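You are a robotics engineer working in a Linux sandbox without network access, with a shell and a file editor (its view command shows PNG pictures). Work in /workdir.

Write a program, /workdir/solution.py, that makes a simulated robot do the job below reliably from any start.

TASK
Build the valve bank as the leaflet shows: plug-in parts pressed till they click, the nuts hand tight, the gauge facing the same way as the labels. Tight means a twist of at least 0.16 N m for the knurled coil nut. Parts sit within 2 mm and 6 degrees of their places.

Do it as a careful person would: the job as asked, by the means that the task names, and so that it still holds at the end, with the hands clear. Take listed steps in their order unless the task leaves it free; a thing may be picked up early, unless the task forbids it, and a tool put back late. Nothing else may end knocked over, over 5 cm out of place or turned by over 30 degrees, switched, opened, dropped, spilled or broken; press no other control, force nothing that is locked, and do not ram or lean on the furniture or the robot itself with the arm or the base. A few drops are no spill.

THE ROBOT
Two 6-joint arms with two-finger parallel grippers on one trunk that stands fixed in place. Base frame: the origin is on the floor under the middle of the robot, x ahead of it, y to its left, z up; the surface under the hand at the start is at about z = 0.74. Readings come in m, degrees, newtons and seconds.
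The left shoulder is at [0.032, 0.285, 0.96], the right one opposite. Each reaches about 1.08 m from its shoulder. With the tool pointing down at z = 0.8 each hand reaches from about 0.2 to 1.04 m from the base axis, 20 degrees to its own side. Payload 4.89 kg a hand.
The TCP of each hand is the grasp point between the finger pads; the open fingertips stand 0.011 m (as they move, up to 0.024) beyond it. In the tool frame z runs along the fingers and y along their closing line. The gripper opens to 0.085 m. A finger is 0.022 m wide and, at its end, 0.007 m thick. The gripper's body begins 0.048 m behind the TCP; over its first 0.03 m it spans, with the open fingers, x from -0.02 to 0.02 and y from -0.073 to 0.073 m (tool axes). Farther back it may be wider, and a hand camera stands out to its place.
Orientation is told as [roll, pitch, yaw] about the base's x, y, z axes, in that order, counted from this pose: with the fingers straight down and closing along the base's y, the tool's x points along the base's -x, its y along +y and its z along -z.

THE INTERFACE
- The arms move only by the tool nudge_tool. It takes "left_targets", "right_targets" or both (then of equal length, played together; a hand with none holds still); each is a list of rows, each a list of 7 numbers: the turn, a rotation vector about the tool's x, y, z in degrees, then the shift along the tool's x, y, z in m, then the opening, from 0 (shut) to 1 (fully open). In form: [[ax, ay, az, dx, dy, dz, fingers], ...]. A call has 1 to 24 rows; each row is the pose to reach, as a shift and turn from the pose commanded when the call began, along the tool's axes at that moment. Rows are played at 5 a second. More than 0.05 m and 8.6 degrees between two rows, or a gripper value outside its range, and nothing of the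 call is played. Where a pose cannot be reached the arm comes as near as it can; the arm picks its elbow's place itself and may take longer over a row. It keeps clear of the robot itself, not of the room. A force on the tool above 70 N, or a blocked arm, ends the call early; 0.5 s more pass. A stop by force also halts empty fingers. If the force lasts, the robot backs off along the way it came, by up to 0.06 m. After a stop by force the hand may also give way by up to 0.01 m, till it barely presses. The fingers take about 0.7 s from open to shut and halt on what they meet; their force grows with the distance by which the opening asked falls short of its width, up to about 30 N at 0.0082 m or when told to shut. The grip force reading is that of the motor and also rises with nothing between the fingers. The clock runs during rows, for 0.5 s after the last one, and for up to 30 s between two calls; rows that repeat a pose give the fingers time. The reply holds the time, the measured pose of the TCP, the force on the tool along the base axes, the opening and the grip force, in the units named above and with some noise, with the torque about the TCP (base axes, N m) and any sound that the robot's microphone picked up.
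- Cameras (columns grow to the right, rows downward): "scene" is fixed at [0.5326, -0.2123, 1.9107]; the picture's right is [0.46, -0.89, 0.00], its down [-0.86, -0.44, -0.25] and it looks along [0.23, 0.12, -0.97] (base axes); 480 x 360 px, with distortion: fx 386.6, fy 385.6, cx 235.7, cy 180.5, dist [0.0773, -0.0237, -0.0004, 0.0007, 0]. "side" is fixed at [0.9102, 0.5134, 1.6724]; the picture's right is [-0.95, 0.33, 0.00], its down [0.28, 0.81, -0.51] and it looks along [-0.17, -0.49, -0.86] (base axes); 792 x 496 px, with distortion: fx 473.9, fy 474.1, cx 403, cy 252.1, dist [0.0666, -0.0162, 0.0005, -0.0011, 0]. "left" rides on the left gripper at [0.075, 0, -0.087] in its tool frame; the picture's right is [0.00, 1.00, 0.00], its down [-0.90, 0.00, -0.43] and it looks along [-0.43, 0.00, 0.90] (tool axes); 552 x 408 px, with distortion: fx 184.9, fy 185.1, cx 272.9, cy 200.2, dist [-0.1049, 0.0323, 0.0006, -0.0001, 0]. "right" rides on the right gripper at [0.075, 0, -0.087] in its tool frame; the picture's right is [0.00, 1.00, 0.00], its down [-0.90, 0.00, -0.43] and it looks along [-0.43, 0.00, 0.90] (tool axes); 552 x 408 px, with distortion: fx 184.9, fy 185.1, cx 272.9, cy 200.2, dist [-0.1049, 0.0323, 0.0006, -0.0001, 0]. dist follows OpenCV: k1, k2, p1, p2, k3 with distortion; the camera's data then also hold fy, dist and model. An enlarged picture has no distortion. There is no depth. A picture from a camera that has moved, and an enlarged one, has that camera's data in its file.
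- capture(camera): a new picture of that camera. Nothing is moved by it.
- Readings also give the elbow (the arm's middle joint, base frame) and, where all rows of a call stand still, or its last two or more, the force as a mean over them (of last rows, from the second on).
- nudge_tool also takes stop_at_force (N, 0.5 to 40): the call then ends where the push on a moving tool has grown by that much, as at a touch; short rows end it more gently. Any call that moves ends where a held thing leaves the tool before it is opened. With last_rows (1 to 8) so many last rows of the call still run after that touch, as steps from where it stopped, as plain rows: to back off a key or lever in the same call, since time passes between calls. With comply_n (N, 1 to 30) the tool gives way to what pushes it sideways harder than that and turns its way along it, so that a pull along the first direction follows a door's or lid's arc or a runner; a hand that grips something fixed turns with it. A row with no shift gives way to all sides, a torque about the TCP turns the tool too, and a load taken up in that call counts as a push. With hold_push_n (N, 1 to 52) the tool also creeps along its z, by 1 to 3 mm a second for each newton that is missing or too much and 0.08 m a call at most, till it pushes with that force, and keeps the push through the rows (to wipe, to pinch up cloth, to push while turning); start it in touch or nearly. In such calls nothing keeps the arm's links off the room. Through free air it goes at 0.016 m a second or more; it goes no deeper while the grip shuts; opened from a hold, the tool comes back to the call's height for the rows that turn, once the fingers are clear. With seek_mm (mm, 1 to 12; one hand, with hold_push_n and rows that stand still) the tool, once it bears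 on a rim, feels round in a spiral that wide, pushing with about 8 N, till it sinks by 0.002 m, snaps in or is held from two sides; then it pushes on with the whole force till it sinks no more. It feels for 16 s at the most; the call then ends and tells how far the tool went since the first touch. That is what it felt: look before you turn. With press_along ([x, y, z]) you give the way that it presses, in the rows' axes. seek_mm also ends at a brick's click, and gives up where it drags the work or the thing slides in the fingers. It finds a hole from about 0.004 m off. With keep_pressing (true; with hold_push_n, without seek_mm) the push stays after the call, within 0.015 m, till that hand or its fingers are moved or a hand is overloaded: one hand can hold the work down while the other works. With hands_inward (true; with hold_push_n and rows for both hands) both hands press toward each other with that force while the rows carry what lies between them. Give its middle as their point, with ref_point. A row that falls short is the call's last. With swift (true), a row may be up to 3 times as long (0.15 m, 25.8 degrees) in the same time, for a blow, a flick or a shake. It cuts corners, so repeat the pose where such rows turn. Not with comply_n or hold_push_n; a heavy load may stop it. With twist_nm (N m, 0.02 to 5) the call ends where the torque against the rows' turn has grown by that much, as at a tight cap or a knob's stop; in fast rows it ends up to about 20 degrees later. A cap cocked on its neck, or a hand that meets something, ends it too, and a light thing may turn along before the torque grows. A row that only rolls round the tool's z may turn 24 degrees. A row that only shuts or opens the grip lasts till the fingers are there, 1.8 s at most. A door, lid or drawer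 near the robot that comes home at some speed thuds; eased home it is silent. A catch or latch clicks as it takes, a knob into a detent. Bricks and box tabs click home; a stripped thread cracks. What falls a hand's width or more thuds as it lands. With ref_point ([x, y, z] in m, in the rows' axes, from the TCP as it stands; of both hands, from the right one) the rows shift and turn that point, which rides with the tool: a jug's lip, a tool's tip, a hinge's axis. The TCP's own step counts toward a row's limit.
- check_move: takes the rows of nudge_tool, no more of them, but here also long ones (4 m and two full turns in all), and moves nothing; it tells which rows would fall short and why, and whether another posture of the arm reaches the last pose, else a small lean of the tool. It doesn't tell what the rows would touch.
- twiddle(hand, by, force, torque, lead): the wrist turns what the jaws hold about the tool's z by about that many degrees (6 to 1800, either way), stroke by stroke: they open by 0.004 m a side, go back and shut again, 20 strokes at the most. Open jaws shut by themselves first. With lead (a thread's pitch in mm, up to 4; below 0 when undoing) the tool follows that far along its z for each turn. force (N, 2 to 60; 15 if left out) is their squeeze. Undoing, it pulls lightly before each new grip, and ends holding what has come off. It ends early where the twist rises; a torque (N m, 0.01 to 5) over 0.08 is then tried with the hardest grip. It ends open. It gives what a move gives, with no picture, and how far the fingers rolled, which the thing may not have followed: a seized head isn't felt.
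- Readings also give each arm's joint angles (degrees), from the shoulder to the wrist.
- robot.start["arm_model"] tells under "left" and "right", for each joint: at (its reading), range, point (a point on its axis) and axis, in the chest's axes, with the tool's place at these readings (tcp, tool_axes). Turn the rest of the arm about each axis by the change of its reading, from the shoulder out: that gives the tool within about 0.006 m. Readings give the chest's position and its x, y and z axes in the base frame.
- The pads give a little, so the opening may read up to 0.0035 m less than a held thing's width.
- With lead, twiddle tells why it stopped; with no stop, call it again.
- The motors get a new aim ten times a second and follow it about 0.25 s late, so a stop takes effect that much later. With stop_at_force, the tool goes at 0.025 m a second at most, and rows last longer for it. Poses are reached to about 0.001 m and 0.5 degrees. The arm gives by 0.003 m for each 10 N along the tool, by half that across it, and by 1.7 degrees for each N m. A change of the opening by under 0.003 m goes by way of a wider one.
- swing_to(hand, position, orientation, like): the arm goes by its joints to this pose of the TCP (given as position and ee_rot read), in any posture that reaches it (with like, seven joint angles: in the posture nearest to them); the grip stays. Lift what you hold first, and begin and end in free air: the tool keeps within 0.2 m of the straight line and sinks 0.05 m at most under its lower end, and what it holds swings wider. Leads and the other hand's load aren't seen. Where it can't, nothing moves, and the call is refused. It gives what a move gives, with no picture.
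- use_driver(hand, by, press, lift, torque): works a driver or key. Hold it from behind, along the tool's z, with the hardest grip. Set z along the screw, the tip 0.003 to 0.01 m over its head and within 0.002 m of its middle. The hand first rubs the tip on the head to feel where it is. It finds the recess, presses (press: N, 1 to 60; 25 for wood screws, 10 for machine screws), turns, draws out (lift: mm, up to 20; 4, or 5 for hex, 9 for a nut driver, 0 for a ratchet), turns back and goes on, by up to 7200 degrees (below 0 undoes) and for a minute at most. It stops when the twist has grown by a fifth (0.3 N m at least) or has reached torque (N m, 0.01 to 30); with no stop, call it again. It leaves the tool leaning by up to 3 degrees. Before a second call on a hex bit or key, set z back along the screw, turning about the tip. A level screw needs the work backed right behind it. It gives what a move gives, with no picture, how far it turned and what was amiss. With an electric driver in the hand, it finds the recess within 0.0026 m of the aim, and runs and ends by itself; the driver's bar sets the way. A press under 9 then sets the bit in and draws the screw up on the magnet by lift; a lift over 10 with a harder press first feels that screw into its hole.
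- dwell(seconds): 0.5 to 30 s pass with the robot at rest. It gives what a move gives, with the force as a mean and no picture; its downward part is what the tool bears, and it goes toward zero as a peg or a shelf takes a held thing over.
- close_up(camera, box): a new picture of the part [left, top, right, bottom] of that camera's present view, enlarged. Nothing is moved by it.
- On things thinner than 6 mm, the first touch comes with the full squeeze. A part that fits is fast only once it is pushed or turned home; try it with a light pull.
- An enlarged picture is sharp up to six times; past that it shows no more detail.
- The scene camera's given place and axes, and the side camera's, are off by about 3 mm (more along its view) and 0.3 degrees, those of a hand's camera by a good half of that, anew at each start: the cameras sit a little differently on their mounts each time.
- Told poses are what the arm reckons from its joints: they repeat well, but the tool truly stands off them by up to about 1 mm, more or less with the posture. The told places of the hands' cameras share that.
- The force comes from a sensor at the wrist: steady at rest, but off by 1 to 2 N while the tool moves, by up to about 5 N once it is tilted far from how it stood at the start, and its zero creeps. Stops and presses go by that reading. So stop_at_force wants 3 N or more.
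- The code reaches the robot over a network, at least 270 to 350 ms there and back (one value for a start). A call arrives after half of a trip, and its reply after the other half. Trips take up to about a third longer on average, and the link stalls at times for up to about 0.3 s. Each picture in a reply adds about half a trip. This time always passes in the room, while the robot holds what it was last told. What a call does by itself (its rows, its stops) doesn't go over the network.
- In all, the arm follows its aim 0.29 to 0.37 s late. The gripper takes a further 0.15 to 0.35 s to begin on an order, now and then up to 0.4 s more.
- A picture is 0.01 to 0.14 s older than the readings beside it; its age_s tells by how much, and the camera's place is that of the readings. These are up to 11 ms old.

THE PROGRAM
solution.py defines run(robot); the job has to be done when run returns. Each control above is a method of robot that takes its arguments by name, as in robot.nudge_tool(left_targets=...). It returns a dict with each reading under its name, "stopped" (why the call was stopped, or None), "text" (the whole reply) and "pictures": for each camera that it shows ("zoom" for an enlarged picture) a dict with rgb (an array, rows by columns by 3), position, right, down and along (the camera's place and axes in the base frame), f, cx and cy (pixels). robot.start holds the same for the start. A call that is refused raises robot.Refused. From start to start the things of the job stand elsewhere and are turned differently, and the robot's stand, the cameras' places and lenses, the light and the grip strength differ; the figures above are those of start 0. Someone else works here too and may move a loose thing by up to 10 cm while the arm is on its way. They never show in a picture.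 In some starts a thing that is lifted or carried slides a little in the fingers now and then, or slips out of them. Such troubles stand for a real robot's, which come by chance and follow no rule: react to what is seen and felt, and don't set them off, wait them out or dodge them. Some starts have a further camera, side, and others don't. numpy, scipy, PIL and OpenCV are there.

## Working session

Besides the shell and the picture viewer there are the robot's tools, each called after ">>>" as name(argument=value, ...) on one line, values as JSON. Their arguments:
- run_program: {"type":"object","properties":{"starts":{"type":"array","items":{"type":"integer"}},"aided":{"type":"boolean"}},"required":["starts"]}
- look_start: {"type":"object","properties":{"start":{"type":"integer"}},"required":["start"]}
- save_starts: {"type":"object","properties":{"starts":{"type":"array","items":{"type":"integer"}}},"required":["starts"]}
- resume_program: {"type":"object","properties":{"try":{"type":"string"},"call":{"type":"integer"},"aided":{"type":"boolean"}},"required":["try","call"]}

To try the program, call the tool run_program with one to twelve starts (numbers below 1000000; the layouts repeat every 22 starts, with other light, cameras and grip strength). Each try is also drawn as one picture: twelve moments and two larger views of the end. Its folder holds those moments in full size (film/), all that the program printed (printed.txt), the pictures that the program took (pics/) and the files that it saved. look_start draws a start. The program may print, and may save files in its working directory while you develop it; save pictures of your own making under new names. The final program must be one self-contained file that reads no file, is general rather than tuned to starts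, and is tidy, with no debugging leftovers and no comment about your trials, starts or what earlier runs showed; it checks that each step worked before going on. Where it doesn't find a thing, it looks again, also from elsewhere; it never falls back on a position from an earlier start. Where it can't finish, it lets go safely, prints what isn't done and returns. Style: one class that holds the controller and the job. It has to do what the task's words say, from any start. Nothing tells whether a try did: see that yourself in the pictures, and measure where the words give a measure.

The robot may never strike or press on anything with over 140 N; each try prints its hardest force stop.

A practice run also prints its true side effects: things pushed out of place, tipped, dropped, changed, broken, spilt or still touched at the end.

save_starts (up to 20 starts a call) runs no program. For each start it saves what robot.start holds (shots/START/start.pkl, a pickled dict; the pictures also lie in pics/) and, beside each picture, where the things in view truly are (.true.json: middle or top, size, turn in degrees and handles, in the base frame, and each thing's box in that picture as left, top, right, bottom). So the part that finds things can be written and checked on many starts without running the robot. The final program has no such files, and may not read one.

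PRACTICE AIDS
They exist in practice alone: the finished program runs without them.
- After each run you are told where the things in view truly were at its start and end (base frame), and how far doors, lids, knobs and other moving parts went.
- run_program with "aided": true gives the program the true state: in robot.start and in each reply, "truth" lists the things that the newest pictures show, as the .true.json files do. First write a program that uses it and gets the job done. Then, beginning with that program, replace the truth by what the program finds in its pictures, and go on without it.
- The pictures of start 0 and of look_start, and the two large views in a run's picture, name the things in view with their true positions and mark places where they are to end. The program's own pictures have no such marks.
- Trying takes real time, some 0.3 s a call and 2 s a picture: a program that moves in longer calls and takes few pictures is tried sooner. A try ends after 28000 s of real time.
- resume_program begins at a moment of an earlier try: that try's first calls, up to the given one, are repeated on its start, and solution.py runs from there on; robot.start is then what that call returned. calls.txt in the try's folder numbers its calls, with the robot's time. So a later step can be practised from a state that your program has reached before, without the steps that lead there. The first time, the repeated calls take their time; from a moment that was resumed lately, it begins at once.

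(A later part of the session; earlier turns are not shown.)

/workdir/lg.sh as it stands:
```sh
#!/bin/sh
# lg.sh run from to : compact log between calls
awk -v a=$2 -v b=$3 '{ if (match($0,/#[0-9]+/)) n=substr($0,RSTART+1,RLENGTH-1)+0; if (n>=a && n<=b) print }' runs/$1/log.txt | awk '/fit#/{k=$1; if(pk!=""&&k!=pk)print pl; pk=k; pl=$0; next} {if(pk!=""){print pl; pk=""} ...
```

>>> run_program(starts=[67,68,69,70,72,73,74,75,76,77,80,81])

```text
start 67: the program ran to its end; ended at 1532 s after 737 calls; force stops 0; side effects: none; picture: runs/024_start67/film.png
truly, at the start (base frame, m): valve gasket middle [0.75, -0.037, 0.758], turned -102.0 degrees; valve gasket middle [0.738, -0.092, 0.758], turned -102.0 degrees; valve gasket middle [0.726, -0.146, 0.758], turned -102.0 degrees; valve gasket middle [0.714, -0.201, 0.758], turned -102.0 degrees; solenoid coil middle [0.794, 0.399, 0.755], turned -48.0 degrees; solenoid coil middle [0.725, 0.421, 0.755], turned -12.0 degrees; solenoid coil middle [0.723, 0.034, 0.755], turned 99.0 degrees; plug-in valve middle [1.004, 0.068, 0.773], turned 166.0 degrees; plug-in valve middle [0.917, 0.185, 0.773], turned 4.0 degrees; plug-in valve middle [0.768, 0.295, 0.773], turned 46.0 degrees; knurled coil nut middle [0.844, 0.228, 0.746], turned -12.0 degrees; knurled coil nut middle [1.068, 0.272, 0.746], turned -8.0 degrees; knurled coil nut middle [0.867, 0.323, 0.746], turned 5.0 degrees; blanking block middle [0.738, -0.373, 0.748], turned -139.0 degrees; manifold gauge middle [0.709, -0.291, 0.751], turned 150.0 degrees; supply coupling middle [1.048, -0.348, 0.758], turned 135.0 degrees
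truly, at the end (base frame, m): valve gasket middle [0.9, -0.207, 0.77], turned -91.0 degrees; valve gasket middle [0.9, -0.149, 0.77], turned -90.0 degrees; valve gasket middle [0.901, -0.091, 0.77], turned -90.0 degrees; valve gasket middle [0.9, -0.033, 0.77], turned -90.0 degrees; solenoid coil middle [0.9, -0.091, 0.812], turned -65.0 degrees; solenoid coil middle [0.9, -0.15, 0.812], turned 13.0 degrees; solenoid coil middle [0.9, -0.033, 0.812], turned 50.0 degrees; plug-in valve middle [0.9, -0.033, 0.804], turned 89.0 degrees; plug-in valve middle [0.9, -0.091, 0.804], turned 90.0 degrees; plug-in valve middle [0.9, -0.149, 0.804], turned 90.0 degrees; knurled coil nut middle [0.9, -0.091, 0.833], turned -24.0 degrees; knurled coil nut middle [0.9, -0.149, 0.833], turned 6.0 degrees; knurled coil nut middle [0.9, -0.033, 0.833], turned -5.0 degrees; blanking block middle [0.9, -0.207, 0.779], turned -90.0 degrees; manifold gauge middle [0.921, 0.026, 0.789], turned -90.0 degrees; supply coupling middle [0.876, 0.026, 0.776], turned 147.0 degrees
Step 12, nut: row 1 steps farther than a row can; nothing moved
The valve bank is built.

start 68: the program ran to its end; ended at 1556 s after 740 calls; force stops 0; side effects: none; picture: runs/024_start68/film.png
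truly, at the start (base frame, m): valve gasket middle [0.701, 0.01, 0.758], turned -77.0 degrees; valve gasket middle [0.714, -0.044, 0.758], turned -77.0 degrees; valve gasket middle [0.727, -0.099, 0.758], turned -77.0 degrees; valve gasket middle [0.739, -0.153, 0.758], turned -77.0 degrees; solenoid coil middle [0.837, 0.369, 0.755], turned 16.0 degrees; solenoid coil middle [0.793, 0.161, 0.755], turned 95.0 degrees; solenoid coil middle [0.729, 0.237, 0.755], turned 37.0 degrees; plug-in valve middle [0.817, 0.009, 0.773], turned 12.0 degrees; plug-in valve middle [1.003, 0.09, 0.773], turned 52.0 degrees; plug-in valve middle [0.894, 0.28, 0.773], turned -172.0 degrees; knurled coil nut middle [0.789, 0.26, 0.746], turned -44.0 degrees; knurled coil nut middle [0.696, 0.322, 0.746], turned -176.0 degrees; knurled coil nut middle [0.956, 0.218, 0.746], turned -110.0 degrees; blanking block middle [0.734, -0.235, 0.748], turned -26.0 degrees; manifold gauge middle [0.689, -0.416, 0.751], turned 180.0 degrees; supply coupling middle [0.762, -0.465, 0.758], turned 174.0 degrees
truly, at the end (base frame, m): valve gasket middle [0.899, -0.207, 0.77], turned -89.0 degrees; valve gasket middle [0.899, -0.149, 0.77], turned -91.0 degrees; valve gasket middle [0.899, -0.091, 0.77], turned -90.0 degrees; valve gasket middle [0.899, -0.034, 0.77], turned -91.0 degrees; solenoid coil middle [0.9, -0.149, 0.812], turned 46.0 degrees; solenoid coil middle [0.899, -0.091, 0.812], turned 108.0 degrees; solenoid coil middle [0.9, -0.034, 0.812], turned -7.0 degrees; plug-in valve middle [0.9, -0.033, 0.804], turned 89.0 degrees; plug-in valve middle [0.899, -0.091, 0.804], turned 89.0 degrees; plug-in valve middle [0.899, -0.149, 0.804], turned -91.0 degrees; knurled coil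 nut middle [0.9, -0.091, 0.833], turned -70.0 degrees; knurled coil nut middle [0.9, -0.033, 0.833], turned 172.0 degrees; knurled coil nut middle [0.899, -0.149, 0.833], turned -105.0 degrees; blanking block middle [0.899, -0.207, 0.779], turned 90.0 degrees; manifold gauge middle [0.921, 0.026, 0.789], turned -91.0 degrees; supply coupling middle [0.875, 0.026, 0.776], turned 151.0 degrees
Step 12, nut: row 1 steps farther than a row can; nothing moved
The valve bank is built.

start 69: the program ran to its end; ended at 1603 s after 741 calls; force stops 0; side effects: none; picture: runs/024_start69/film.png
truly, at the start (base frame, m): valve gasket middle [0.751, -0.046, 0.758], turned -82.0 degrees; valve gasket middle [0.759, -0.101, 0.758], turned -82.0 degrees; valve gasket middle [0.766, -0.157, 0.758], turned -82.0 degrees; valve gasket middle [0.774, -0.212, 0.758], turned -82.0 degrees; solenoid coil middle [0.788, 0.225, 0.755], turned -2.0 degrees; solenoid coil middle [0.902, 0.269, 0.755], turned -74.0 degrees; solenoid coil middle [0.817, 0.106, 0.755], turned 101.0 degrees; plug-in valve middle [1.021, -0.107, 0.773], turned 168.0 degrees; plug-in valve middle [0.676, 0.327, 0.773], turned -4.0 degrees; plug-in valve middle [1.003, 0.139, 0.773], turned -92.0 degrees; knurled coil nut middle [0.98, 0.34, 0.746], turned 178.0 degrees; knurled coil nut middle [0.699, 0.105, 0.746], turned -45.0 degrees; knurled coil nut middle [0.673, 0.033, 0.746], turned 13.0 degrees; blanking block middle [0.746, -0.429, 0.748], turned -92.0 degrees; manifold gauge middle [0.714, -0.406, 0.757], turned -139.0 degrees; supply coupling middle [0.783, -0.485, 0.758], turned 47.0 degrees
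truly, at the end (base frame, m): valve gasket middle [0.9, -0.207, 0.77], turned -90.0 degrees; valve gasket middle [0.9, -0.149, 0.769], turned -90.0 degrees; valve gasket middle [0.9, -0.033, 0.77], turned -90.0 degrees; valve gasket middle [0.9, -0.092, 0.77], turned -90.0 degrees; solenoid coil middle [0.9, -0.092, 0.812], turned 25.0 degrees; solenoid coil middle [0.9, -0.15, 0.812], turned -43.0 degrees; solenoid coil middle [0.9, -0.034, 0.812], turned 59.0 degrees; plug-in valve middle [0.9, -0.033, 0.804], turned 89.0 degrees; plug-in valve middle [0.9, -0.091, 0.804], turned -90.0 degrees; plug-in valve middle [0.9, -0.15, 0.804], turned -90.0 degrees; knurled coil nut middle [0.9, -0.15, 0.833], turned -165.0 degrees; knurled coil nut middle [0.9, -0.033, 0.833], turned -32.0 degrees; knurled coil nut middle [0.9, -0.091, 0.833], turned 45.0 degrees; blanking block middle [0.9, -0.207, 0.779], turned 90.0 degrees; manifold gauge middle [0.921, 0.026, 0.789], turned -90.0 degrees; supply coupling middle [0.876, 0.026, 0.776], turned 31.0 degrees
Step 14, nut: the nut isn't where it was
The valve bank is built.

start 70: the program ran to its end; ended at 1433 s after 681 calls; force stops 0; side effects: none; picture: runs/024_start70/film.png
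truly, at the start (base frame, m): valve gasket middle [0.713, -0.107, 0.758], turned -88.0 degrees; valve gasket middle [0.715, -0.163, 0.758], turned -88.0 degrees; valve gasket middle [0.718, -0.219, 0.758], turned -88.0 degrees; valve gasket middle [0.72, -0.275, 0.758], turned -88.0 degrees; solenoid coil middle [0.983, 0.318, 0.755], turned -127.0 degrees; solenoid coil middle [0.845, 0.154, 0.755], turned 24.0 degrees; solenoid coil middle [0.982, -0.127, 0.755], turned -5.0 degrees; plug-in valve middle [0.657, 0.041, 0.773], turned -102.0 degrees; plug-in valve middle [0.645, 0.247, 0.773], turned -41.0 degrees; plug-in valve middle [0.92, 0.075, 0.773], turned 21.0 degrees; knurled coil nut middle [0.711, 0.294, 0.746], turned 106.0 degrees; knurled coil nut middle [0.839, 0.101, 0.746], turned 96.0 degrees; knurled coil nut middle [0.644, -0.029, 0.746], turned -37.0 degrees; blanking block middle [0.717, -0.396, 0.748], turned -147.0 degrees; manifold gauge middle [0.825, -0.409, 0.751], turned 80.0 degrees; supply coupling middle [0.648, -0.191, 0.758], turned -158.0 degrees
truly, at the end (base frame, m): valve gasket middle [0.85, -0.258, 0.77], turned -90.0 degrees; valve gasket middle [0.85, -0.2, 0.769], turned -90.0 degrees; valve gasket middle [0.85, -0.141, 0.769], turned -90.0 degrees; valve gasket middle [0.851, -0.083, 0.769], turned -90.0 degrees; solenoid coil middle [0.85, -0.083, 0.812], turned -159.0 degrees; solenoid coil middle [0.85, -0.141, 0.812], turned 55.0 degrees; solenoid coil middle [0.85, -0.199, 0.812], turned -6.0 degrees; plug-in valve middle [0.85, -0.083, 0.804], turned -90.0 degrees; plug-in valve middle [0.85, -0.141, 0.804], turned -90.0 degrees; plug-in valve middle [0.85, -0.199, 0.804], turned 90.0 degrees; knurled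 coil nut middle [0.85, -0.199, 0.833], turned -3.0 degrees; knurled coil nut middle [0.85, -0.141, 0.833], turned 46.0 degrees; knurled coil nut middle [0.85, -0.083, 0.833], turned -71.0 degrees; blanking block middle [0.85, -0.257, 0.779], turned -90.0 degrees; manifold gauge middle [0.871, -0.024, 0.789], turned -89.0 degrees; supply coupling middle [0.826, -0.024, 0.775], turned -90.0 degrees
The valve bank is built.

start 72: the program ran to its end; ended at 1685 s after 795 calls; force stops 0; side effects: none; picture: runs/024_start72/film.png
truly, at the start (base frame, m): valve gasket middle [0.735, -0.072, 0.758], turned -93.0 degrees; valve gasket middle [0.733, -0.128, 0.758], turned -93.0 degrees; valve gasket middle [0.73, -0.184, 0.758], turned -93.0 degrees; valve gasket middle [0.728, -0.24, 0.758], turned -93.0 degrees; solenoid coil middle [0.824, 0.396, 0.755], turned 150.0 degrees; solenoid coil middle [0.687, 0.025, 0.755], turned -139.0 degrees; solenoid coil middle [0.657, -0.147, 0.755], turned 75.0 degrees; plug-in valve middle [0.803, 0.115, 0.773], turned 159.0 degrees; plug-in valve middle [1.018, 0.115, 0.773], turned -114.0 degrees; plug-in valve middle [0.715, 0.286, 0.773], turned -158.0 degrees; knurled coil nut middle [0.807, 0.192, 0.746], turned -25.0 degrees; knurled coil nut middle [0.776, 0.257, 0.746], turned 68.0 degrees; knurled coil nut middle [0.914, 0.319, 0.746], turned -77.0 degrees; blanking block middle [1.012, -0.192, 0.748], turned -120.0 degrees; manifold gauge middle [1.109, -0.487, 0.751], turned -26.0 degrees; supply coupling middle [1.048, -0.452, 0.758], turned -155.0 degrees
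truly, at the end (base frame, m): valve gasket middle [0.9, -0.207, 0.77], turned -90.0 degrees; valve gasket middle [0.899, -0.149, 0.769], turned -90.0 degrees; valve gasket middle [0.899, -0.091, 0.769], turned -90.0 degrees; valve gasket middle [0.9, -0.033, 0.769], turned -90.0 degrees; solenoid coil middle [0.9, -0.149, 0.812], turned -178.0 degrees; solenoid coil middle [0.9, -0.033, 0.812], turned 174.0 degrees; solenoid coil middle [0.899, -0.091, 0.812], turned 87.0 degrees; plug-in valve middle [0.9, -0.033, 0.804], turned 89.0 degrees; plug-in valve middle [0.9, -0.091, 0.804], turned -91.0 degrees; plug-in valve middle [0.9, -0.149, 0.804], turned 90.0 degrees; knurled coil nut middle [0.9, -0.033, 0.833], turned -18.0 degrees; knurled coil nut middle [0.9, -0.091, 0.833], turned 44.0 degrees; knurled coil nut middle [0.9, -0.149, 0.833], turned -71.0 degrees; blanking block middle [0.9, -0.207, 0.779], turned -90.0 degrees; manifold gauge middle [0.921, 0.026, 0.789], turned -90.0 degrees; supply coupling middle [0.876, 0.026, 0.776], turned -151.0 degrees
Step 6, blue valve: the blue valve has slipped out of the fingers
Step 11, coil: the coil isn't where it was
Step 12, nut: row 1 steps farther than a row can; nothing moved
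The valve bank is built.

start 73: the program ran to its end; ended at 1392 s after 658 calls; force stops 0; side effects: none; picture: runs/024_start73/film.png
truly, at the start (base frame, m): valve gasket middle [0.657, -0.024, 0.758], turned -93.0 degrees; valve gasket middle [0.654, -0.08, 0.758], turned -93.0 degrees; valve gasket middle [0.652, -0.136, 0.758], turned -93.0 degrees; valve gasket middle [0.649, -0.192, 0.758], turned -93.0 degrees; solenoid coil middle [0.658, 0.039, 0.755], turned 179.0 degrees; solenoid coil middle [0.847, 0.236, 0.755], turned 43.0 degrees; solenoid coil middle [0.767, 0.017, 0.755], turned 171.0 degrees; plug-in valve middle [0.899, 0.133, 0.773], turned 129.0 degrees; plug-in valve middle [0.772, 0.34, 0.773], turned 102.0 degrees; plug-in valve middle [0.652, 0.212, 0.773], turned 165.0 degrees; knurled coil nut middle [0.724, 0.159, 0.746], turned 174.0 degrees; knurled coil nut middle [0.652, 0.124, 0.746], turned -74.0 degrees; knurled coil nut middle [0.732, -0.258, 0.746], turned -164.0 degrees; blanking block middle [0.742, -0.56, 0.748], turned -73.0 degrees; manifold gauge middle [0.7, -0.373, 0.751], turned 127.0 degrees; supply coupling middle [0.927, -0.217, 0.758], turned 35.0 degrees
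truly, at the end (base frame, m): valve gasket middle [0.849, -0.257, 0.77], turned -90.0 degrees; valve gasket middle [0.849, -0.199, 0.77], turned -90.0 degrees; valve gasket middle [0.849, -0.141, 0.769], turned -90.0 degrees; valve gasket middle [0.85, -0.084, 0.769], turned -90.0 degrees; solenoid coil middle [0.849, -0.083, 0.812], turned 116.0 degrees; solenoid coil middle [0.849, -0.199, 0.812], turned 30.0 degrees; solenoid coil middle [0.85, -0.141, 0.812], turned -172.0 degrees; plug-in valve middle [0.85, -0.083, 0.804], turned 90.0 degrees; plug-in valve middle [0.849, -0.141, 0.804], turned 90.0 degrees; plug-in valve middle [0.849, -0.199, 0.804], turned 90.0 degrees; knurled coil nut middle [0.849, -0.141, 0.833], turned 111.0 degrees; knurled coil nut middle [0.85, -0.083, 0.833], turned -106.0 degrees; knurled coil nut middle [0.849, -0.199, 0.833], turned 137.0 degrees; blanking block middle [0.849, -0.257, 0.779], turned 90.0 degrees; manifold gauge middle [0.871, -0.024, 0.789], turned -90.0 degrees; supply coupling middle [0.826, -0.024, 0.775], turned 30.0 degrees
Step 16, silencer: the fingers touch something on the way to the silencer
The valve bank is built.

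start 74: the program ran to its end; ended at 1408 s after 654 calls; force stops 0; side effects: none; picture: runs/024_start74/film.png
truly, at the start (base frame, m): valve gasket middle [0.667, -0.008, 0.758], turned -91.0 degrees; valve gasket middle [0.666, -0.064, 0.758], turned -91.0 degrees; valve gasket middle [0.665, -0.12, 0.758], turned -91.0 degrees; valve gasket middle [0.664, -0.176, 0.758], turned -91.0 degrees; solenoid coil middle [0.729, 0.064, 0.755], turned 166.0 degrees; solenoid coil middle [0.669, 0.262, 0.755], turned 154.0 degrees; solenoid coil middle [0.747, 0.135, 0.755], turned -14.0 degrees; plug-in valve middle [0.639, 0.134, 0.773], turned 90.0 degrees; plug-in valve middle [1.047, 0.144, 0.773], turned -174.0 degrees; plug-in valve middle [0.827, 0.288, 0.773], turned 32.0 degrees; knurled coil nut middle [0.905, 0.255, 0.746], turned 5.0 degrees; knurled coil nut middle [0.904, 0.199, 0.746], turned 147.0 degrees; knurled coil nut middle [0.876, 0.101, 0.746], turned -48.0 degrees; blanking block middle [0.665, -0.441, 0.748], turned 175.0 degrees; manifold gauge middle [0.727, -0.317, 0.751], turned 74.0 degrees; supply coupling middle [0.731, -0.412, 0.758], turned 99.0 degrees
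truly, at the end (base frame, m): valve gasket middle [0.849, -0.207, 0.77], turned -90.0 degrees; valve gasket middle [0.85, -0.149, 0.77], turned -90.0 degrees; valve gasket middle [0.85, -0.092, 0.769], turned -90.0 degrees; valve gasket middle [0.85, -0.034, 0.769], turned -90.0 degrees; solenoid coil middle [0.85, -0.091, 0.812], turned 179.0 degrees; solenoid coil middle [0.85, -0.033, 0.812], turned 93.0 degrees; solenoid coil middle [0.85, -0.149, 0.812], turned -13.0 degrees; plug-in valve middle [0.85, -0.034, 0.804], turned 90.0 degrees; plug-in valve middle [0.85, -0.091, 0.804], turned 90.0 degrees; plug-in valve middle [0.85, -0.15, 0.804], turned 90.0 degrees; knurled coil nut middle [0.85, -0.034, 0.833], turned 7.0 degrees; knurled coil nut middle [0.85, -0.15, 0.833], turned 147.0 degrees; knurled coil nut middle [0.85, -0.091, 0.833], turned -19.0 degrees; blanking block middle [0.85, -0.207, 0.779], turned -90.0 degrees; manifold gauge middle [0.871, 0.026, 0.789], turned -90.0 degrees; supply coupling middle [0.826, 0.026, 0.775], turned 89.0 degrees
The valve bank is built.

start 75: the program ran to its end; ended at 1875 s after 863 calls; force stops 0; side effects: none; picture: runs/024_start75/film.png
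truly, at the start (base frame, m): valve gasket middle [0.706, -0.066, 0.758], turned -94.0 degrees; valve gasket middle [0.702, -0.121, 0.758], turned -94.0 degrees; valve gasket middle [0.698, -0.177, 0.758], turned -94.0 degrees; valve gasket middle [0.694, -0.233, 0.758], turned -94.0 degrees; solenoid coil middle [0.885, 0.283, 0.755], turned 39.0 degrees; solenoid coil middle [0.771, 0.363, 0.755], turned -89.0 degrees; solenoid coil middle [0.977, 0.332, 0.755], turned -162.0 degrees; plug-in valve middle [0.968, -0.065, 0.773], turned -103.0 degrees; plug-in valve middle [0.674, 0.042, 0.773], turned -80.0 degrees; plug-in valve middle [0.711, 0.112, 0.773], turned 64.0 degrees; knurled coil nut middle [0.894, 0.17, 0.746], turned -26.0 degrees; knurled coil nut middle [0.631, 0.205, 0.746], turned 74.0 degrees; knurled coil nut middle [0.949, 0.027, 0.746], turned -62.0 degrees; blanking block middle [0.619, -0.262, 0.748], turned -1.0 degrees; manifold gauge middle [0.961, -0.312, 0.751], turned 177.0 degrees; supply coupling middle [0.707, -0.294, 0.758], turned -48.0 degrees
truly, at the end (base frame, m): valve gasket middle [0.85, -0.207, 0.77], turned -90.0 degrees; valve gasket middle [0.85, -0.15, 0.77], turned -90.0 degrees; valve gasket middle [0.85, -0.092, 0.77], turned -90.0 degrees; valve gasket middle [0.85, -0.033, 0.769], turned -91.0 degrees; solenoid coil middle [0.85, -0.033, 0.812], turned 22.0 degrees; solenoid coil middle [0.85, -0.091, 0.812], turned -130.0 degrees; solenoid coil middle [0.85, -0.149, 0.812], turned -178.0 degrees; plug-in valve middle [0.85, -0.033, 0.804], turned -91.0 degrees; plug-in valve middle [0.85, -0.091, 0.804], turned -90.0 degrees; plug-in valve middle [0.85, -0.149, 0.804], turned 90.0 degrees; knurled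 coil nut middle [0.85, -0.091, 0.833], turned -22.0 degrees; knurled coil nut middle [0.85, -0.033, 0.833], turned 83.0 degrees; knurled coil nut middle [0.85, -0.149, 0.833], turned -67.0 degrees; blanking block middle [0.85, -0.207, 0.779], turned 90.0 degrees; manifold gauge middle [0.871, 0.026, 0.789], turned -90.0 degrees; supply coupling middle [0.826, 0.026, 0.775], turned -90.0 degrees
Step 9, coil: the coil doesn't go home
Step 9, coil: the coil doesn't go home
The valve bank is built.

start 76: the program ran to its end; ended at 1407 s after 685 calls; force stops 0; side effects: none; picture: runs/024_start76/film.png
truly, at the start (base frame, m): valve gasket middle [0.676, -0.21, 0.758], turned -86.0 degrees; valve gasket middle [0.68, -0.266, 0.758], turned -86.0 degrees; valve gasket middle [0.683, -0.321, 0.758], turned -86.0 degrees; valve gasket middle [0.687, -0.377, 0.758], turned -86.0 degrees; solenoid coil middle [0.767, 0.152, 0.755], turned 21.0 degrees; solenoid coil middle [0.674, 0.041, 0.755], turned -2.0 degrees; solenoid coil middle [0.704, -0.1, 0.755], turned 53.0 degrees; plug-in valve middle [0.96, 0.14, 0.773], turned -9.0 degrees; plug-in valve middle [0.989, 0.012, 0.773], turned 50.0 degrees; plug-in valve middle [0.829, 0.047, 0.773], turned 140.0 degrees; knurled coil nut middle [0.76, 0.211, 0.746], turned -96.0 degrees; knurled coil nut middle [0.637, 0.091, 0.746], turned -146.0 degrees; knurled coil nut middle [0.631, -0.013, 0.746], turned -26.0 degrees; blanking block middle [0.681, -0.527, 0.748], turned -1.0 degrees; manifold gauge middle [0.944, -0.36, 0.751], turned -128.0 degrees; supply coupling middle [0.959, -0.444, 0.758], turned -124.0 degrees
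truly, at the end (base frame, m): valve gasket middle [0.85, -0.19, 0.769], turned -90.0 degrees; valve gasket middle [0.85, -0.133, 0.769], turned -90.0 degrees; valve gasket middle [0.85, -0.249, 0.77], turned -91.0 degrees; valve gasket middle [0.85, -0.307, 0.77], turned -90.0 degrees; solenoid coil middle [0.849, -0.249, 0.812], turned 16.0 degrees; solenoid coil middle [0.85, -0.191, 0.812], turned 10.0 degrees; solenoid coil middle [0.85, -0.133, 0.812], turned 95.0 degrees; plug-in valve middle [0.85, -0.133, 0.804], turned -90.0 degrees; plug-in valve middle [0.85, -0.191, 0.804], turned 89.0 degrees; plug-in valve middle [0.85, -0.249, 0.804], turned 89.0 degrees; knurled coil nut middle [0.85, -0.249, 0.833], turned -167.0 degrees; knurled coil nut middle [0.85, -0.133, 0.833], turned 175.0 degrees; knurled coil nut middle [0.85, -0.191, 0.833], turned -23.0 degrees; blanking block middle [0.85, -0.307, 0.779], turned -90.0 degrees; manifold gauge middle [0.871, -0.074, 0.789], turned -90.0 degrees; supply coupling middle [0.826, -0.074, 0.776], turned -150.0 degrees
Step 13, nut: the nut isn't where it was
The valve bank is built.

start 77: the program ran to its end; ended at 1688 s after 774 calls; force stops 0; side effects: none; picture: runs/024_start77/film.png
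truly, at the start (base frame, m): valve gasket middle [0.757, -0.117, 0.758], turned -112.0 degrees; valve gasket middle [0.736, -0.169, 0.758], turned -112.0 degrees; valve gasket middle [0.716, -0.221, 0.758], turned -112.0 degrees; valve gasket middle [0.695, -0.273, 0.758], turned -112.0 degrees; solenoid coil middle [0.909, 0.205, 0.755], turned -53.0 degrees; solenoid coil middle [0.661, 0.24, 0.755], turned -45.0 degrees; solenoid coil middle [0.719, 0.157, 0.755], turned -137.0 degrees; plug-in valve middle [0.75, 0.26, 0.773], turned 177.0 degrees; plug-in valve middle [0.781, 0.157, 0.773], turned 11.0 degrees; plug-in valve middle [0.755, 0.356, 0.773], turned -37.0 degrees; knurled coil nut middle [0.868, 0.282, 0.746], turned -40.0 degrees; knurled coil nut middle [0.98, 0.314, 0.746], turned 5.0 degrees; knurled coil nut middle [1.008, 0.244, 0.746], turned -76.0 degrees; blanking block middle [0.842, -0.641, 0.748], turned -15.0 degrees; manifold gauge middle [0.746, -0.403, 0.751], turned 88.0 degrees; supply coupling middle [0.683, -0.449, 0.758], turned 99.0 degrees
truly, at the end (base frame, m): valve gasket middle [0.9, -0.208, 0.77], turned -90.0 degrees; valve gasket middle [0.899, -0.149, 0.769], turned -90.0 degrees; valve gasket middle [0.9, -0.091, 0.77], turned -90.0 degrees; valve gasket middle [0.9, -0.034, 0.769], turned -90.0 degrees; solenoid coil middle [0.9, -0.15, 0.812], turned -20.0 degrees; solenoid coil middle [0.9, -0.033, 0.812], turned -96.0 degrees; solenoid coil middle [0.9, -0.092, 0.812], turned -123.0 degrees; plug-in valve middle [0.9, -0.034, 0.804], turned 89.0 degrees; plug-in valve middle [0.9, -0.091, 0.804], turned -91.0 degrees; plug-in valve middle [0.9, -0.15, 0.804], turned -90.0 degrees; knurled coil nut middle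 [0.9, -0.091, 0.833], turned -6.0 degrees; knurled coil nut middle [0.9, -0.15, 0.833], turned 24.0 degrees; knurled coil nut middle [0.9, -0.034, 0.833], turned -76.0 degrees; blanking block middle [0.899, -0.207, 0.779], turned 90.0 degrees; manifold gauge middle [0.921, 0.026, 0.789], turned -90.0 degrees; supply coupling middle [0.876, 0.025, 0.775], turned 90.0 degrees
Step 11, coil: the coil isn't where it was
The valve bank is built.

start 80: the program ran to its end; ended at 1596 s after 728 calls; force stops 0; side effects: none; picture: runs/024_start80/film.png
truly, at the start (base frame, m): valve gasket middle [0.681, -0.128, 0.758], turned -88.0 degrees; valve gasket middle [0.683, -0.184, 0.758], turned -88.0 degrees; valve gasket middle [0.685, -0.24, 0.758], turned -88.0 degrees; valve gasket middle [0.687, -0.296, 0.758], turned -88.0 degrees; solenoid coil middle [0.614, 0.253, 0.755], turned 126.0 degrees; solenoid coil middle [0.691, 0.086, 0.755], turned 119.0 degrees; solenoid coil middle [0.766, -0.24, 0.755], turned -135.0 degrees; plug-in valve middle [0.762, 0.082, 0.773], turned 171.0 degrees; plug-in valve middle [0.972, -0.178, 0.773], turned 51.0 degrees; plug-in valve middle [0.861, 0.274, 0.773], turned -115.0 degrees; knurled coil nut middle [1.032, 0.207, 0.746], turned -24.0 degrees; knurled coil nut middle [0.894, 0.129, 0.746], turned 62.0 degrees; knurled coil nut middle [0.64, 0.029, 0.746], turned 53.0 degrees; blanking block middle [0.645, -0.398, 0.748], turned 156.0 degrees; manifold gauge middle [0.947, -0.318, 0.751], turned 98.0 degrees; supply coupling middle [1.03, -0.359, 0.758], turned 175.0 degrees
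truly, at the end (base frame, m): valve gasket middle [0.849, -0.257, 0.77], turned -90.0 degrees; valve gasket middle [0.85, -0.2, 0.77], turned -90.0 degrees; valve gasket middle [0.85, -0.141, 0.77], turned -90.0 degrees; valve gasket middle [0.85, -0.084, 0.769], turned -90.0 degrees; solenoid coil middle [0.85, -0.083, 0.812], turned 68.0 degrees; solenoid coil middle [0.85, -0.2, 0.812], turned 119.0 degrees; solenoid coil middle [0.849, -0.142, 0.812], turned -118.0 degrees; plug-in valve middle [0.85, -0.083, 0.804], turned 90.0 degrees; plug-in valve middle [0.85, -0.141, 0.804], turned 90.0 degrees; plug-in valve middle [0.85, -0.2, 0.804], turned -90.0 degrees; knurled coil nut middle [0.85, -0.2, 0.833], turned -35.0 degrees; knurled coil nut middle [0.85, -0.141, 0.833], turned 68.0 degrees; knurled coil nut middle [0.85, -0.083, 0.833], turned 29.0 degrees; blanking block middle [0.849, -0.257, 0.779], turned -90.0 degrees; manifold gauge middle [0.871, -0.024, 0.789], turned -90.0 degrees; supply coupling middle [0.826, -0.024, 0.776], turned 150.0 degrees
Step 13, nut: the nut isn't where it was
Step 16, silencer: the silencer has slipped out of the fingers
The valve bank is built.

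start 81: the program ran to its end; ended at 1684 s after 779 calls; force stops 0; side effects: none; picture: runs/024_start81/film.png
truly, at the start (base frame, m): valve gasket middle [0.694, -0.205, 0.758], turned -97.0 degrees; valve gasket middle [0.687, -0.261, 0.758], turned -97.0 degrees; valve gasket middle [0.68, -0.317, 0.758], turned -97.0 degrees; valve gasket middle [0.673, -0.372, 0.758], turned -97.0 degrees; solenoid coil middle [0.698, -0.024, 0.755], turned 81.0 degrees; solenoid coil middle [0.724, -0.137, 0.755], turned -51.0 degrees; solenoid coil middle [0.981, -0.131, 0.755], turned 14.0 degrees; plug-in valve middle [0.852, 0.189, 0.773], turned -50.0 degrees; plug-in valve middle [0.979, -0.006, 0.773], turned 85.0 degrees; plug-in valve middle [0.658, 0.267, 0.773], turned -44.0 degrees; knurled coil nut middle [1.004, 0.274, 0.746], turned -130.0 degrees; knurled coil nut middle [0.758, -0.039, 0.746], turned 29.0 degrees; knurled coil nut middle [0.637, 0.033, 0.746], turned -117.0 degrees; blanking block middle [0.652, -0.484, 0.748], turned 0.0 degrees; manifold gauge middle [0.995, -0.353, 0.751], turned -102.0 degrees; supply coupling middle [0.774, -0.177, 0.758], turned 163.0 degrees
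truly, at the end (base frame, m): valve gasket middle [0.849, -0.257, 0.77], turned -90.0 degrees; valve gasket middle [0.85, -0.199, 0.769], turned -90.0 degrees; valve gasket middle [0.85, -0.142, 0.769], turned -90.0 degrees; valve gasket middle [0.85, -0.083, 0.769], turned -90.0 degrees; solenoid coil middle [0.849, -0.083, 0.812], turned 38.0 degrees; solenoid coil middle [0.849, -0.199, 0.812], turned 40.0 degrees; solenoid coil middle [0.849, -0.141, 0.812], turned 26.0 degrees; plug-in valve middle [0.85, -0.083, 0.804], turned -90.0 degrees; plug-in valve middle [0.85, -0.141, 0.804], turned 90.0 degrees; plug-in valve middle [0.85, -0.199, 0.804], turned -90.0 degrees; knurled coil nut middle [0.85, -0.199, 0.833], turned -143.0 degrees; knurled coil nut middle [0.85, -0.141, 0.833], turned 2.0 degrees; knurled coil nut middle [0.85, -0.083, 0.833], turned -142.0 degrees; blanking block middle [0.85, -0.257, 0.779], turned 90.0 degrees; manifold gauge middle [0.871, -0.024, 0.789], turned -90.0 degrees; supply coupling middle [0.827, -0.024, 0.776], turned 89.0 degrees
Step 10, coil: the coil has slipped out of the fingers
The valve bank is built.
```

```bash
cd /workdir && for r in 67 68 72; do n=$(grep "TROUBLE.*row 1" runs/024_start$r/log.txt | grep -o '#[0-9]*' | tr -d '#'); echo "== $r $n"; ./lg.sh 024_start$r $((n-7)) $n 190; done
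```

```text
== 67 409
 #402 776s screw_down<secure<install r [900.1 -33.3 856.7] [0.1 -20.3 93.9] F [0.3 -0.3 -0.4] Tz 0.03 gap 36.4 0.1 
 #403 778s fingers<screw_down<secure r [900.5 -33.5 856.4] [0.2 -20.3 93.9] F [0.5 -0.3 -0.2] Tz 0.04 gap 26.0 23.4 
 #404 782s screw_down<secure<install r [900.6 -33.7 856.1] [-0.3 -20. -33.8] F [-0.9 -1. -0.3] Tz 0.05 gap 26.0 23.5 
 twist 0.050
 #405 784s fingers<screw_down<secure r [900.6 -33.7 856.1] [-0.2 -20. -33.8] F [0.6 -0.6 -0.6] Tz 0.01 gap 36.0 0.1 
 twist 0.010
 #406 788s screw_down<secure<install r [900. -32.9 857.3] [-0.4 -20.2 94.1] F [0.7 0.1 -0.5] Tz 0.06 gap 36.0 0.0 
 #407 789s move<settle<screw_down r [900.8 -33.8 856.1] [0. -19.8 93.9] F [0.9 0.7 -0.2] Tz 0.06 gap 36.0 0.0 
 #408 790s fingers<screw_down<secure r [900.6 -33.7 856.4] [0.1 -19.8 93.9] F [-0.4 0.6 0.2] Tz 0.03 gap 26.0 24.3 
 #409 793s screw_down<secure<install r [901. -33.8 856.4] [0.3 -20. 46.8] F [0. 0.1 -0.6] Tz -0.17 gap 26.0 23.7 STOP7 the torque grew by the amount asked; the commanded pose is now the meas
TROUBLE #409 Step 12, nut: row 1 steps farther than a row can; nothing moved
WITHDRAW
== 68 420
 #413 798s screw_down<secure<install r [899.9 -33.3 857.2] [0. -20. 93.9] F [-0.2 -0.1 -0.2] Tz 0.03 gap 36.0 0.1 
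 #414 800s fingers<screw_down<secure r [900.1 -33.5 857.2] [0. -20. 94.] F [0.4 -0.1 0.1] Tz 0.04 gap 26.0 38.0 
 #415 804s screw_down<secure<install r [899.8 -32.6 856.7] [-0.3 -20. -33.8] F [-1.4 -1.8 -0.3] Tz 0.08 gap 26.0 37.4 
 twist 0.083
 #416 806s fingers<screw_down<secure r [899.8 -32.5 856.8] [-0.3 -20. -33.7] F [-1. -0.2 -0.2] Tz 0.07 gap 36.0 0.0 
 twist 0.071
 #417 810s screw_down<secure<install r [900.5 -32.2 857.6] [-0.1 -20.4 93.8] F [-0.4 0.2 0.1] Tz 0.01 gap 36.0 0.0 
 #418 811s move<settle<screw_down r [900.2 -33.8 856.9] [0.2 -19.8 94. ] F [-0.5 0. 0.4] Tz -0.01 gap 36.0 0.0 
 #419 813s fingers<screw_down<secure r [900.3 -33.6 857.1] [0.1 -19.9 94. ] F [-0.4 0.3 0.8] Tz 0.0 gap 26.0 37.4 
 #420 815s screw_down<secure<install r [900. -33.1 857. ] [-0.1 -19.8 55.4] F [-1. -0.7 -0.6] Tz -0.23 gap 26.0 37.9 STOP7 the torque grew by the amount asked; the commanded pose is now the 
TROUBLE #420 Step 12, nut: row 1 steps farther than a row can; nothing moved
WITHDRAW
== 72 449
 #442 858s move<settle<screw_down r [900.1 -33.6 856.5] [-0.2 -19.9 94.4] F [-1.1 0.4 -0.3] Tz -0.02 gap 35.6 0.1 
 #443 859s move<settle<screw_down r [898.8 -33.7 855.6] [0.3 -19.9 93.7] F [-1.1 -0.5 -0.4] Tz -0.04 gap 35.6 0.1 
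 #444 861s fingers<screw_down<secure r [899.3 -33.8 855.7] [0.2 -19.9 93.7] F [1.2 0.4 -0.6] Tz 0.0 gap 26.0 37.9 
 #445 865s screw_down<secure<install r [899.1 -32.7 855.3] [-0.2 -20.2 -33.9] F [0.2 -0.7 1.7] Tz -0.01 gap 26.0 37.8 
 twist -0.010
 #446 866s fingers<screw_down<secure r [899.1 -32.7 855.3] [-0.1 -20.1 -33.9] F [0.4 0.2 1.4] Tz -0.01 gap 36.0 0.0 
 twist -0.011
 #447 871s screw_down<secure<install r [899.3 -33.3 855.8] [0.1 -20. 94. ] F [-1.6 -0.1 -0.4] Tz -0.06 gap 36.0 0.0 
 #448 872s fingers<screw_down<secure r [899.4 -33.3 855.9] [0. -20. 93.9] F [-0.6 -0.5 -0.5] Tz -0.04 gap 26.0 38.0 
 #449 875s screw_down<secure<install r [899.7 -33.7 855.8] [0.2 -20.1 55. ] F [-0.5 1.3 0.1] Tz -0.37 gap 26.0 38.4 STOP7 the torque grew by the amount asked; the commanded pose is now the m
TROUBLE #449 Step 12, nut: row 1 steps farther than a row can; nothing moved
WITHDRAW
```

```bash
cd /workdir && grep -v '^ ' runs/024_start75/log.txt | sed -n '/STEP 9/,/STEP 10/p' | cut -c1-220; grep -v '^ ' runs/024_start73/log.txt | sed -n '/STEP 16/,/STEP 17/p' | cut -c1-220; grep -v '^ ' runs/024_start81/log.txt | sed -n '/STEP 10/,/STEP 11/p' | cut -c1-220
```

```text
STEP 9 coil #225 real 726s
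TAKE after #225 coil left [885.6 282.5 740. ] -> [850.2 -33.6 797. ] seat tilt 12>12 w32 gc0.0 slack 6.0 6.0 cost 1.21 1
FAST False
HEIGHT coil 3.0 due 0
HEIGHT coil 2.5 due 0
HEIGHT coil 2.3 due 0
TROUBLE #278 Step 9, coil: the coil doesn't go home
WITHDRAW
SEARCH #296 6 views 8s new: [] low: [] missing []
HEIGHT coil 2.3 due 0
HEIGHT coil 2.4 due 0
HEIGHT coil 2.5 due 0
TROUBLE #319 Step 9, coil: the coil doesn't go home
WITHDRAW
SEARCH #332 5 views 7s new: [] low: [] missing []
TAKE after #332 coilT right [850.9 -33.4 798.3] -> [850.2 -33.6 797. ] seat tilt 4>6 w32 gc0.0 slack 6.0 6.0 cost 1.16 1
SLIP (0,) coil [-0.1  0.1  0.4] [-0.2 -0.   0. ]
FAST False
HEIGHT coil 0.0 due 0
STEP 10 coil #366 real 1002s
STEP 16 silencer #557 real 1808s
TAKE after #557 silencer right [1054.8 -403.4  740. ] -> [ 828.4 -317.7  757. ] seat tilt 28>28 w15 gc0.0 slack 6.0 6.0 cost 1.75 1
TAKE after #559 silencer right [1054.5 -403.9  740. ] -> [ 828.4 -317.7  757. ] seat tilt 28>28 w15 gc0.0 slack 6.0 6.0 cost 1.59 1
TROUBLE #563 Step 16, silencer: the fingers touch something on the way to the silencer
WITHDRAW
SEARCH #576 5 views 0s new: [] low: [] missing []
TAKE after #576 silencer right [1054.7 -403.8  740.4] -> [ 828.4 -317.7  757. ] seat tilt 28>28 w15 gc0.0 slack 6.0 6.0 cost 1.75 1
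HEIGHT silencer 0.0 due 0
STEP 17 coupling #599 real 1870s
STEP 10 coil #235 real 890s
TAKE after #235 coil right [ 724.6 -138.   740. ] -> [ 849.5 -142.1  797. ] seat tilt 0>0 w32 gc0.0 slack 6.0 6.0 cost 1.11 1
TROUBLE #245 Step 10, coil: the coil has slipped out of the fingers
WITHDRAW
SEARCH #260 6 views 23s new: ['coupling [-63, 2, -20] up[0.79, 0.61, 0.0] m0.84', 'coil [-104, -6, -12] up[-0.44, 0.9, 0.0] m0.80'] low: [] missing []
TAKE after #260 coil right [ 980.8 -131.3  740. ] -> [ 849.5 -142.1  797. ] seat tilt 20>20 w32 gc0.0 slack 6.0 6.0 cost 1.54 1
HEIGHT coil 0.2 due 0
STEP 11 coil #278 real 993s
```

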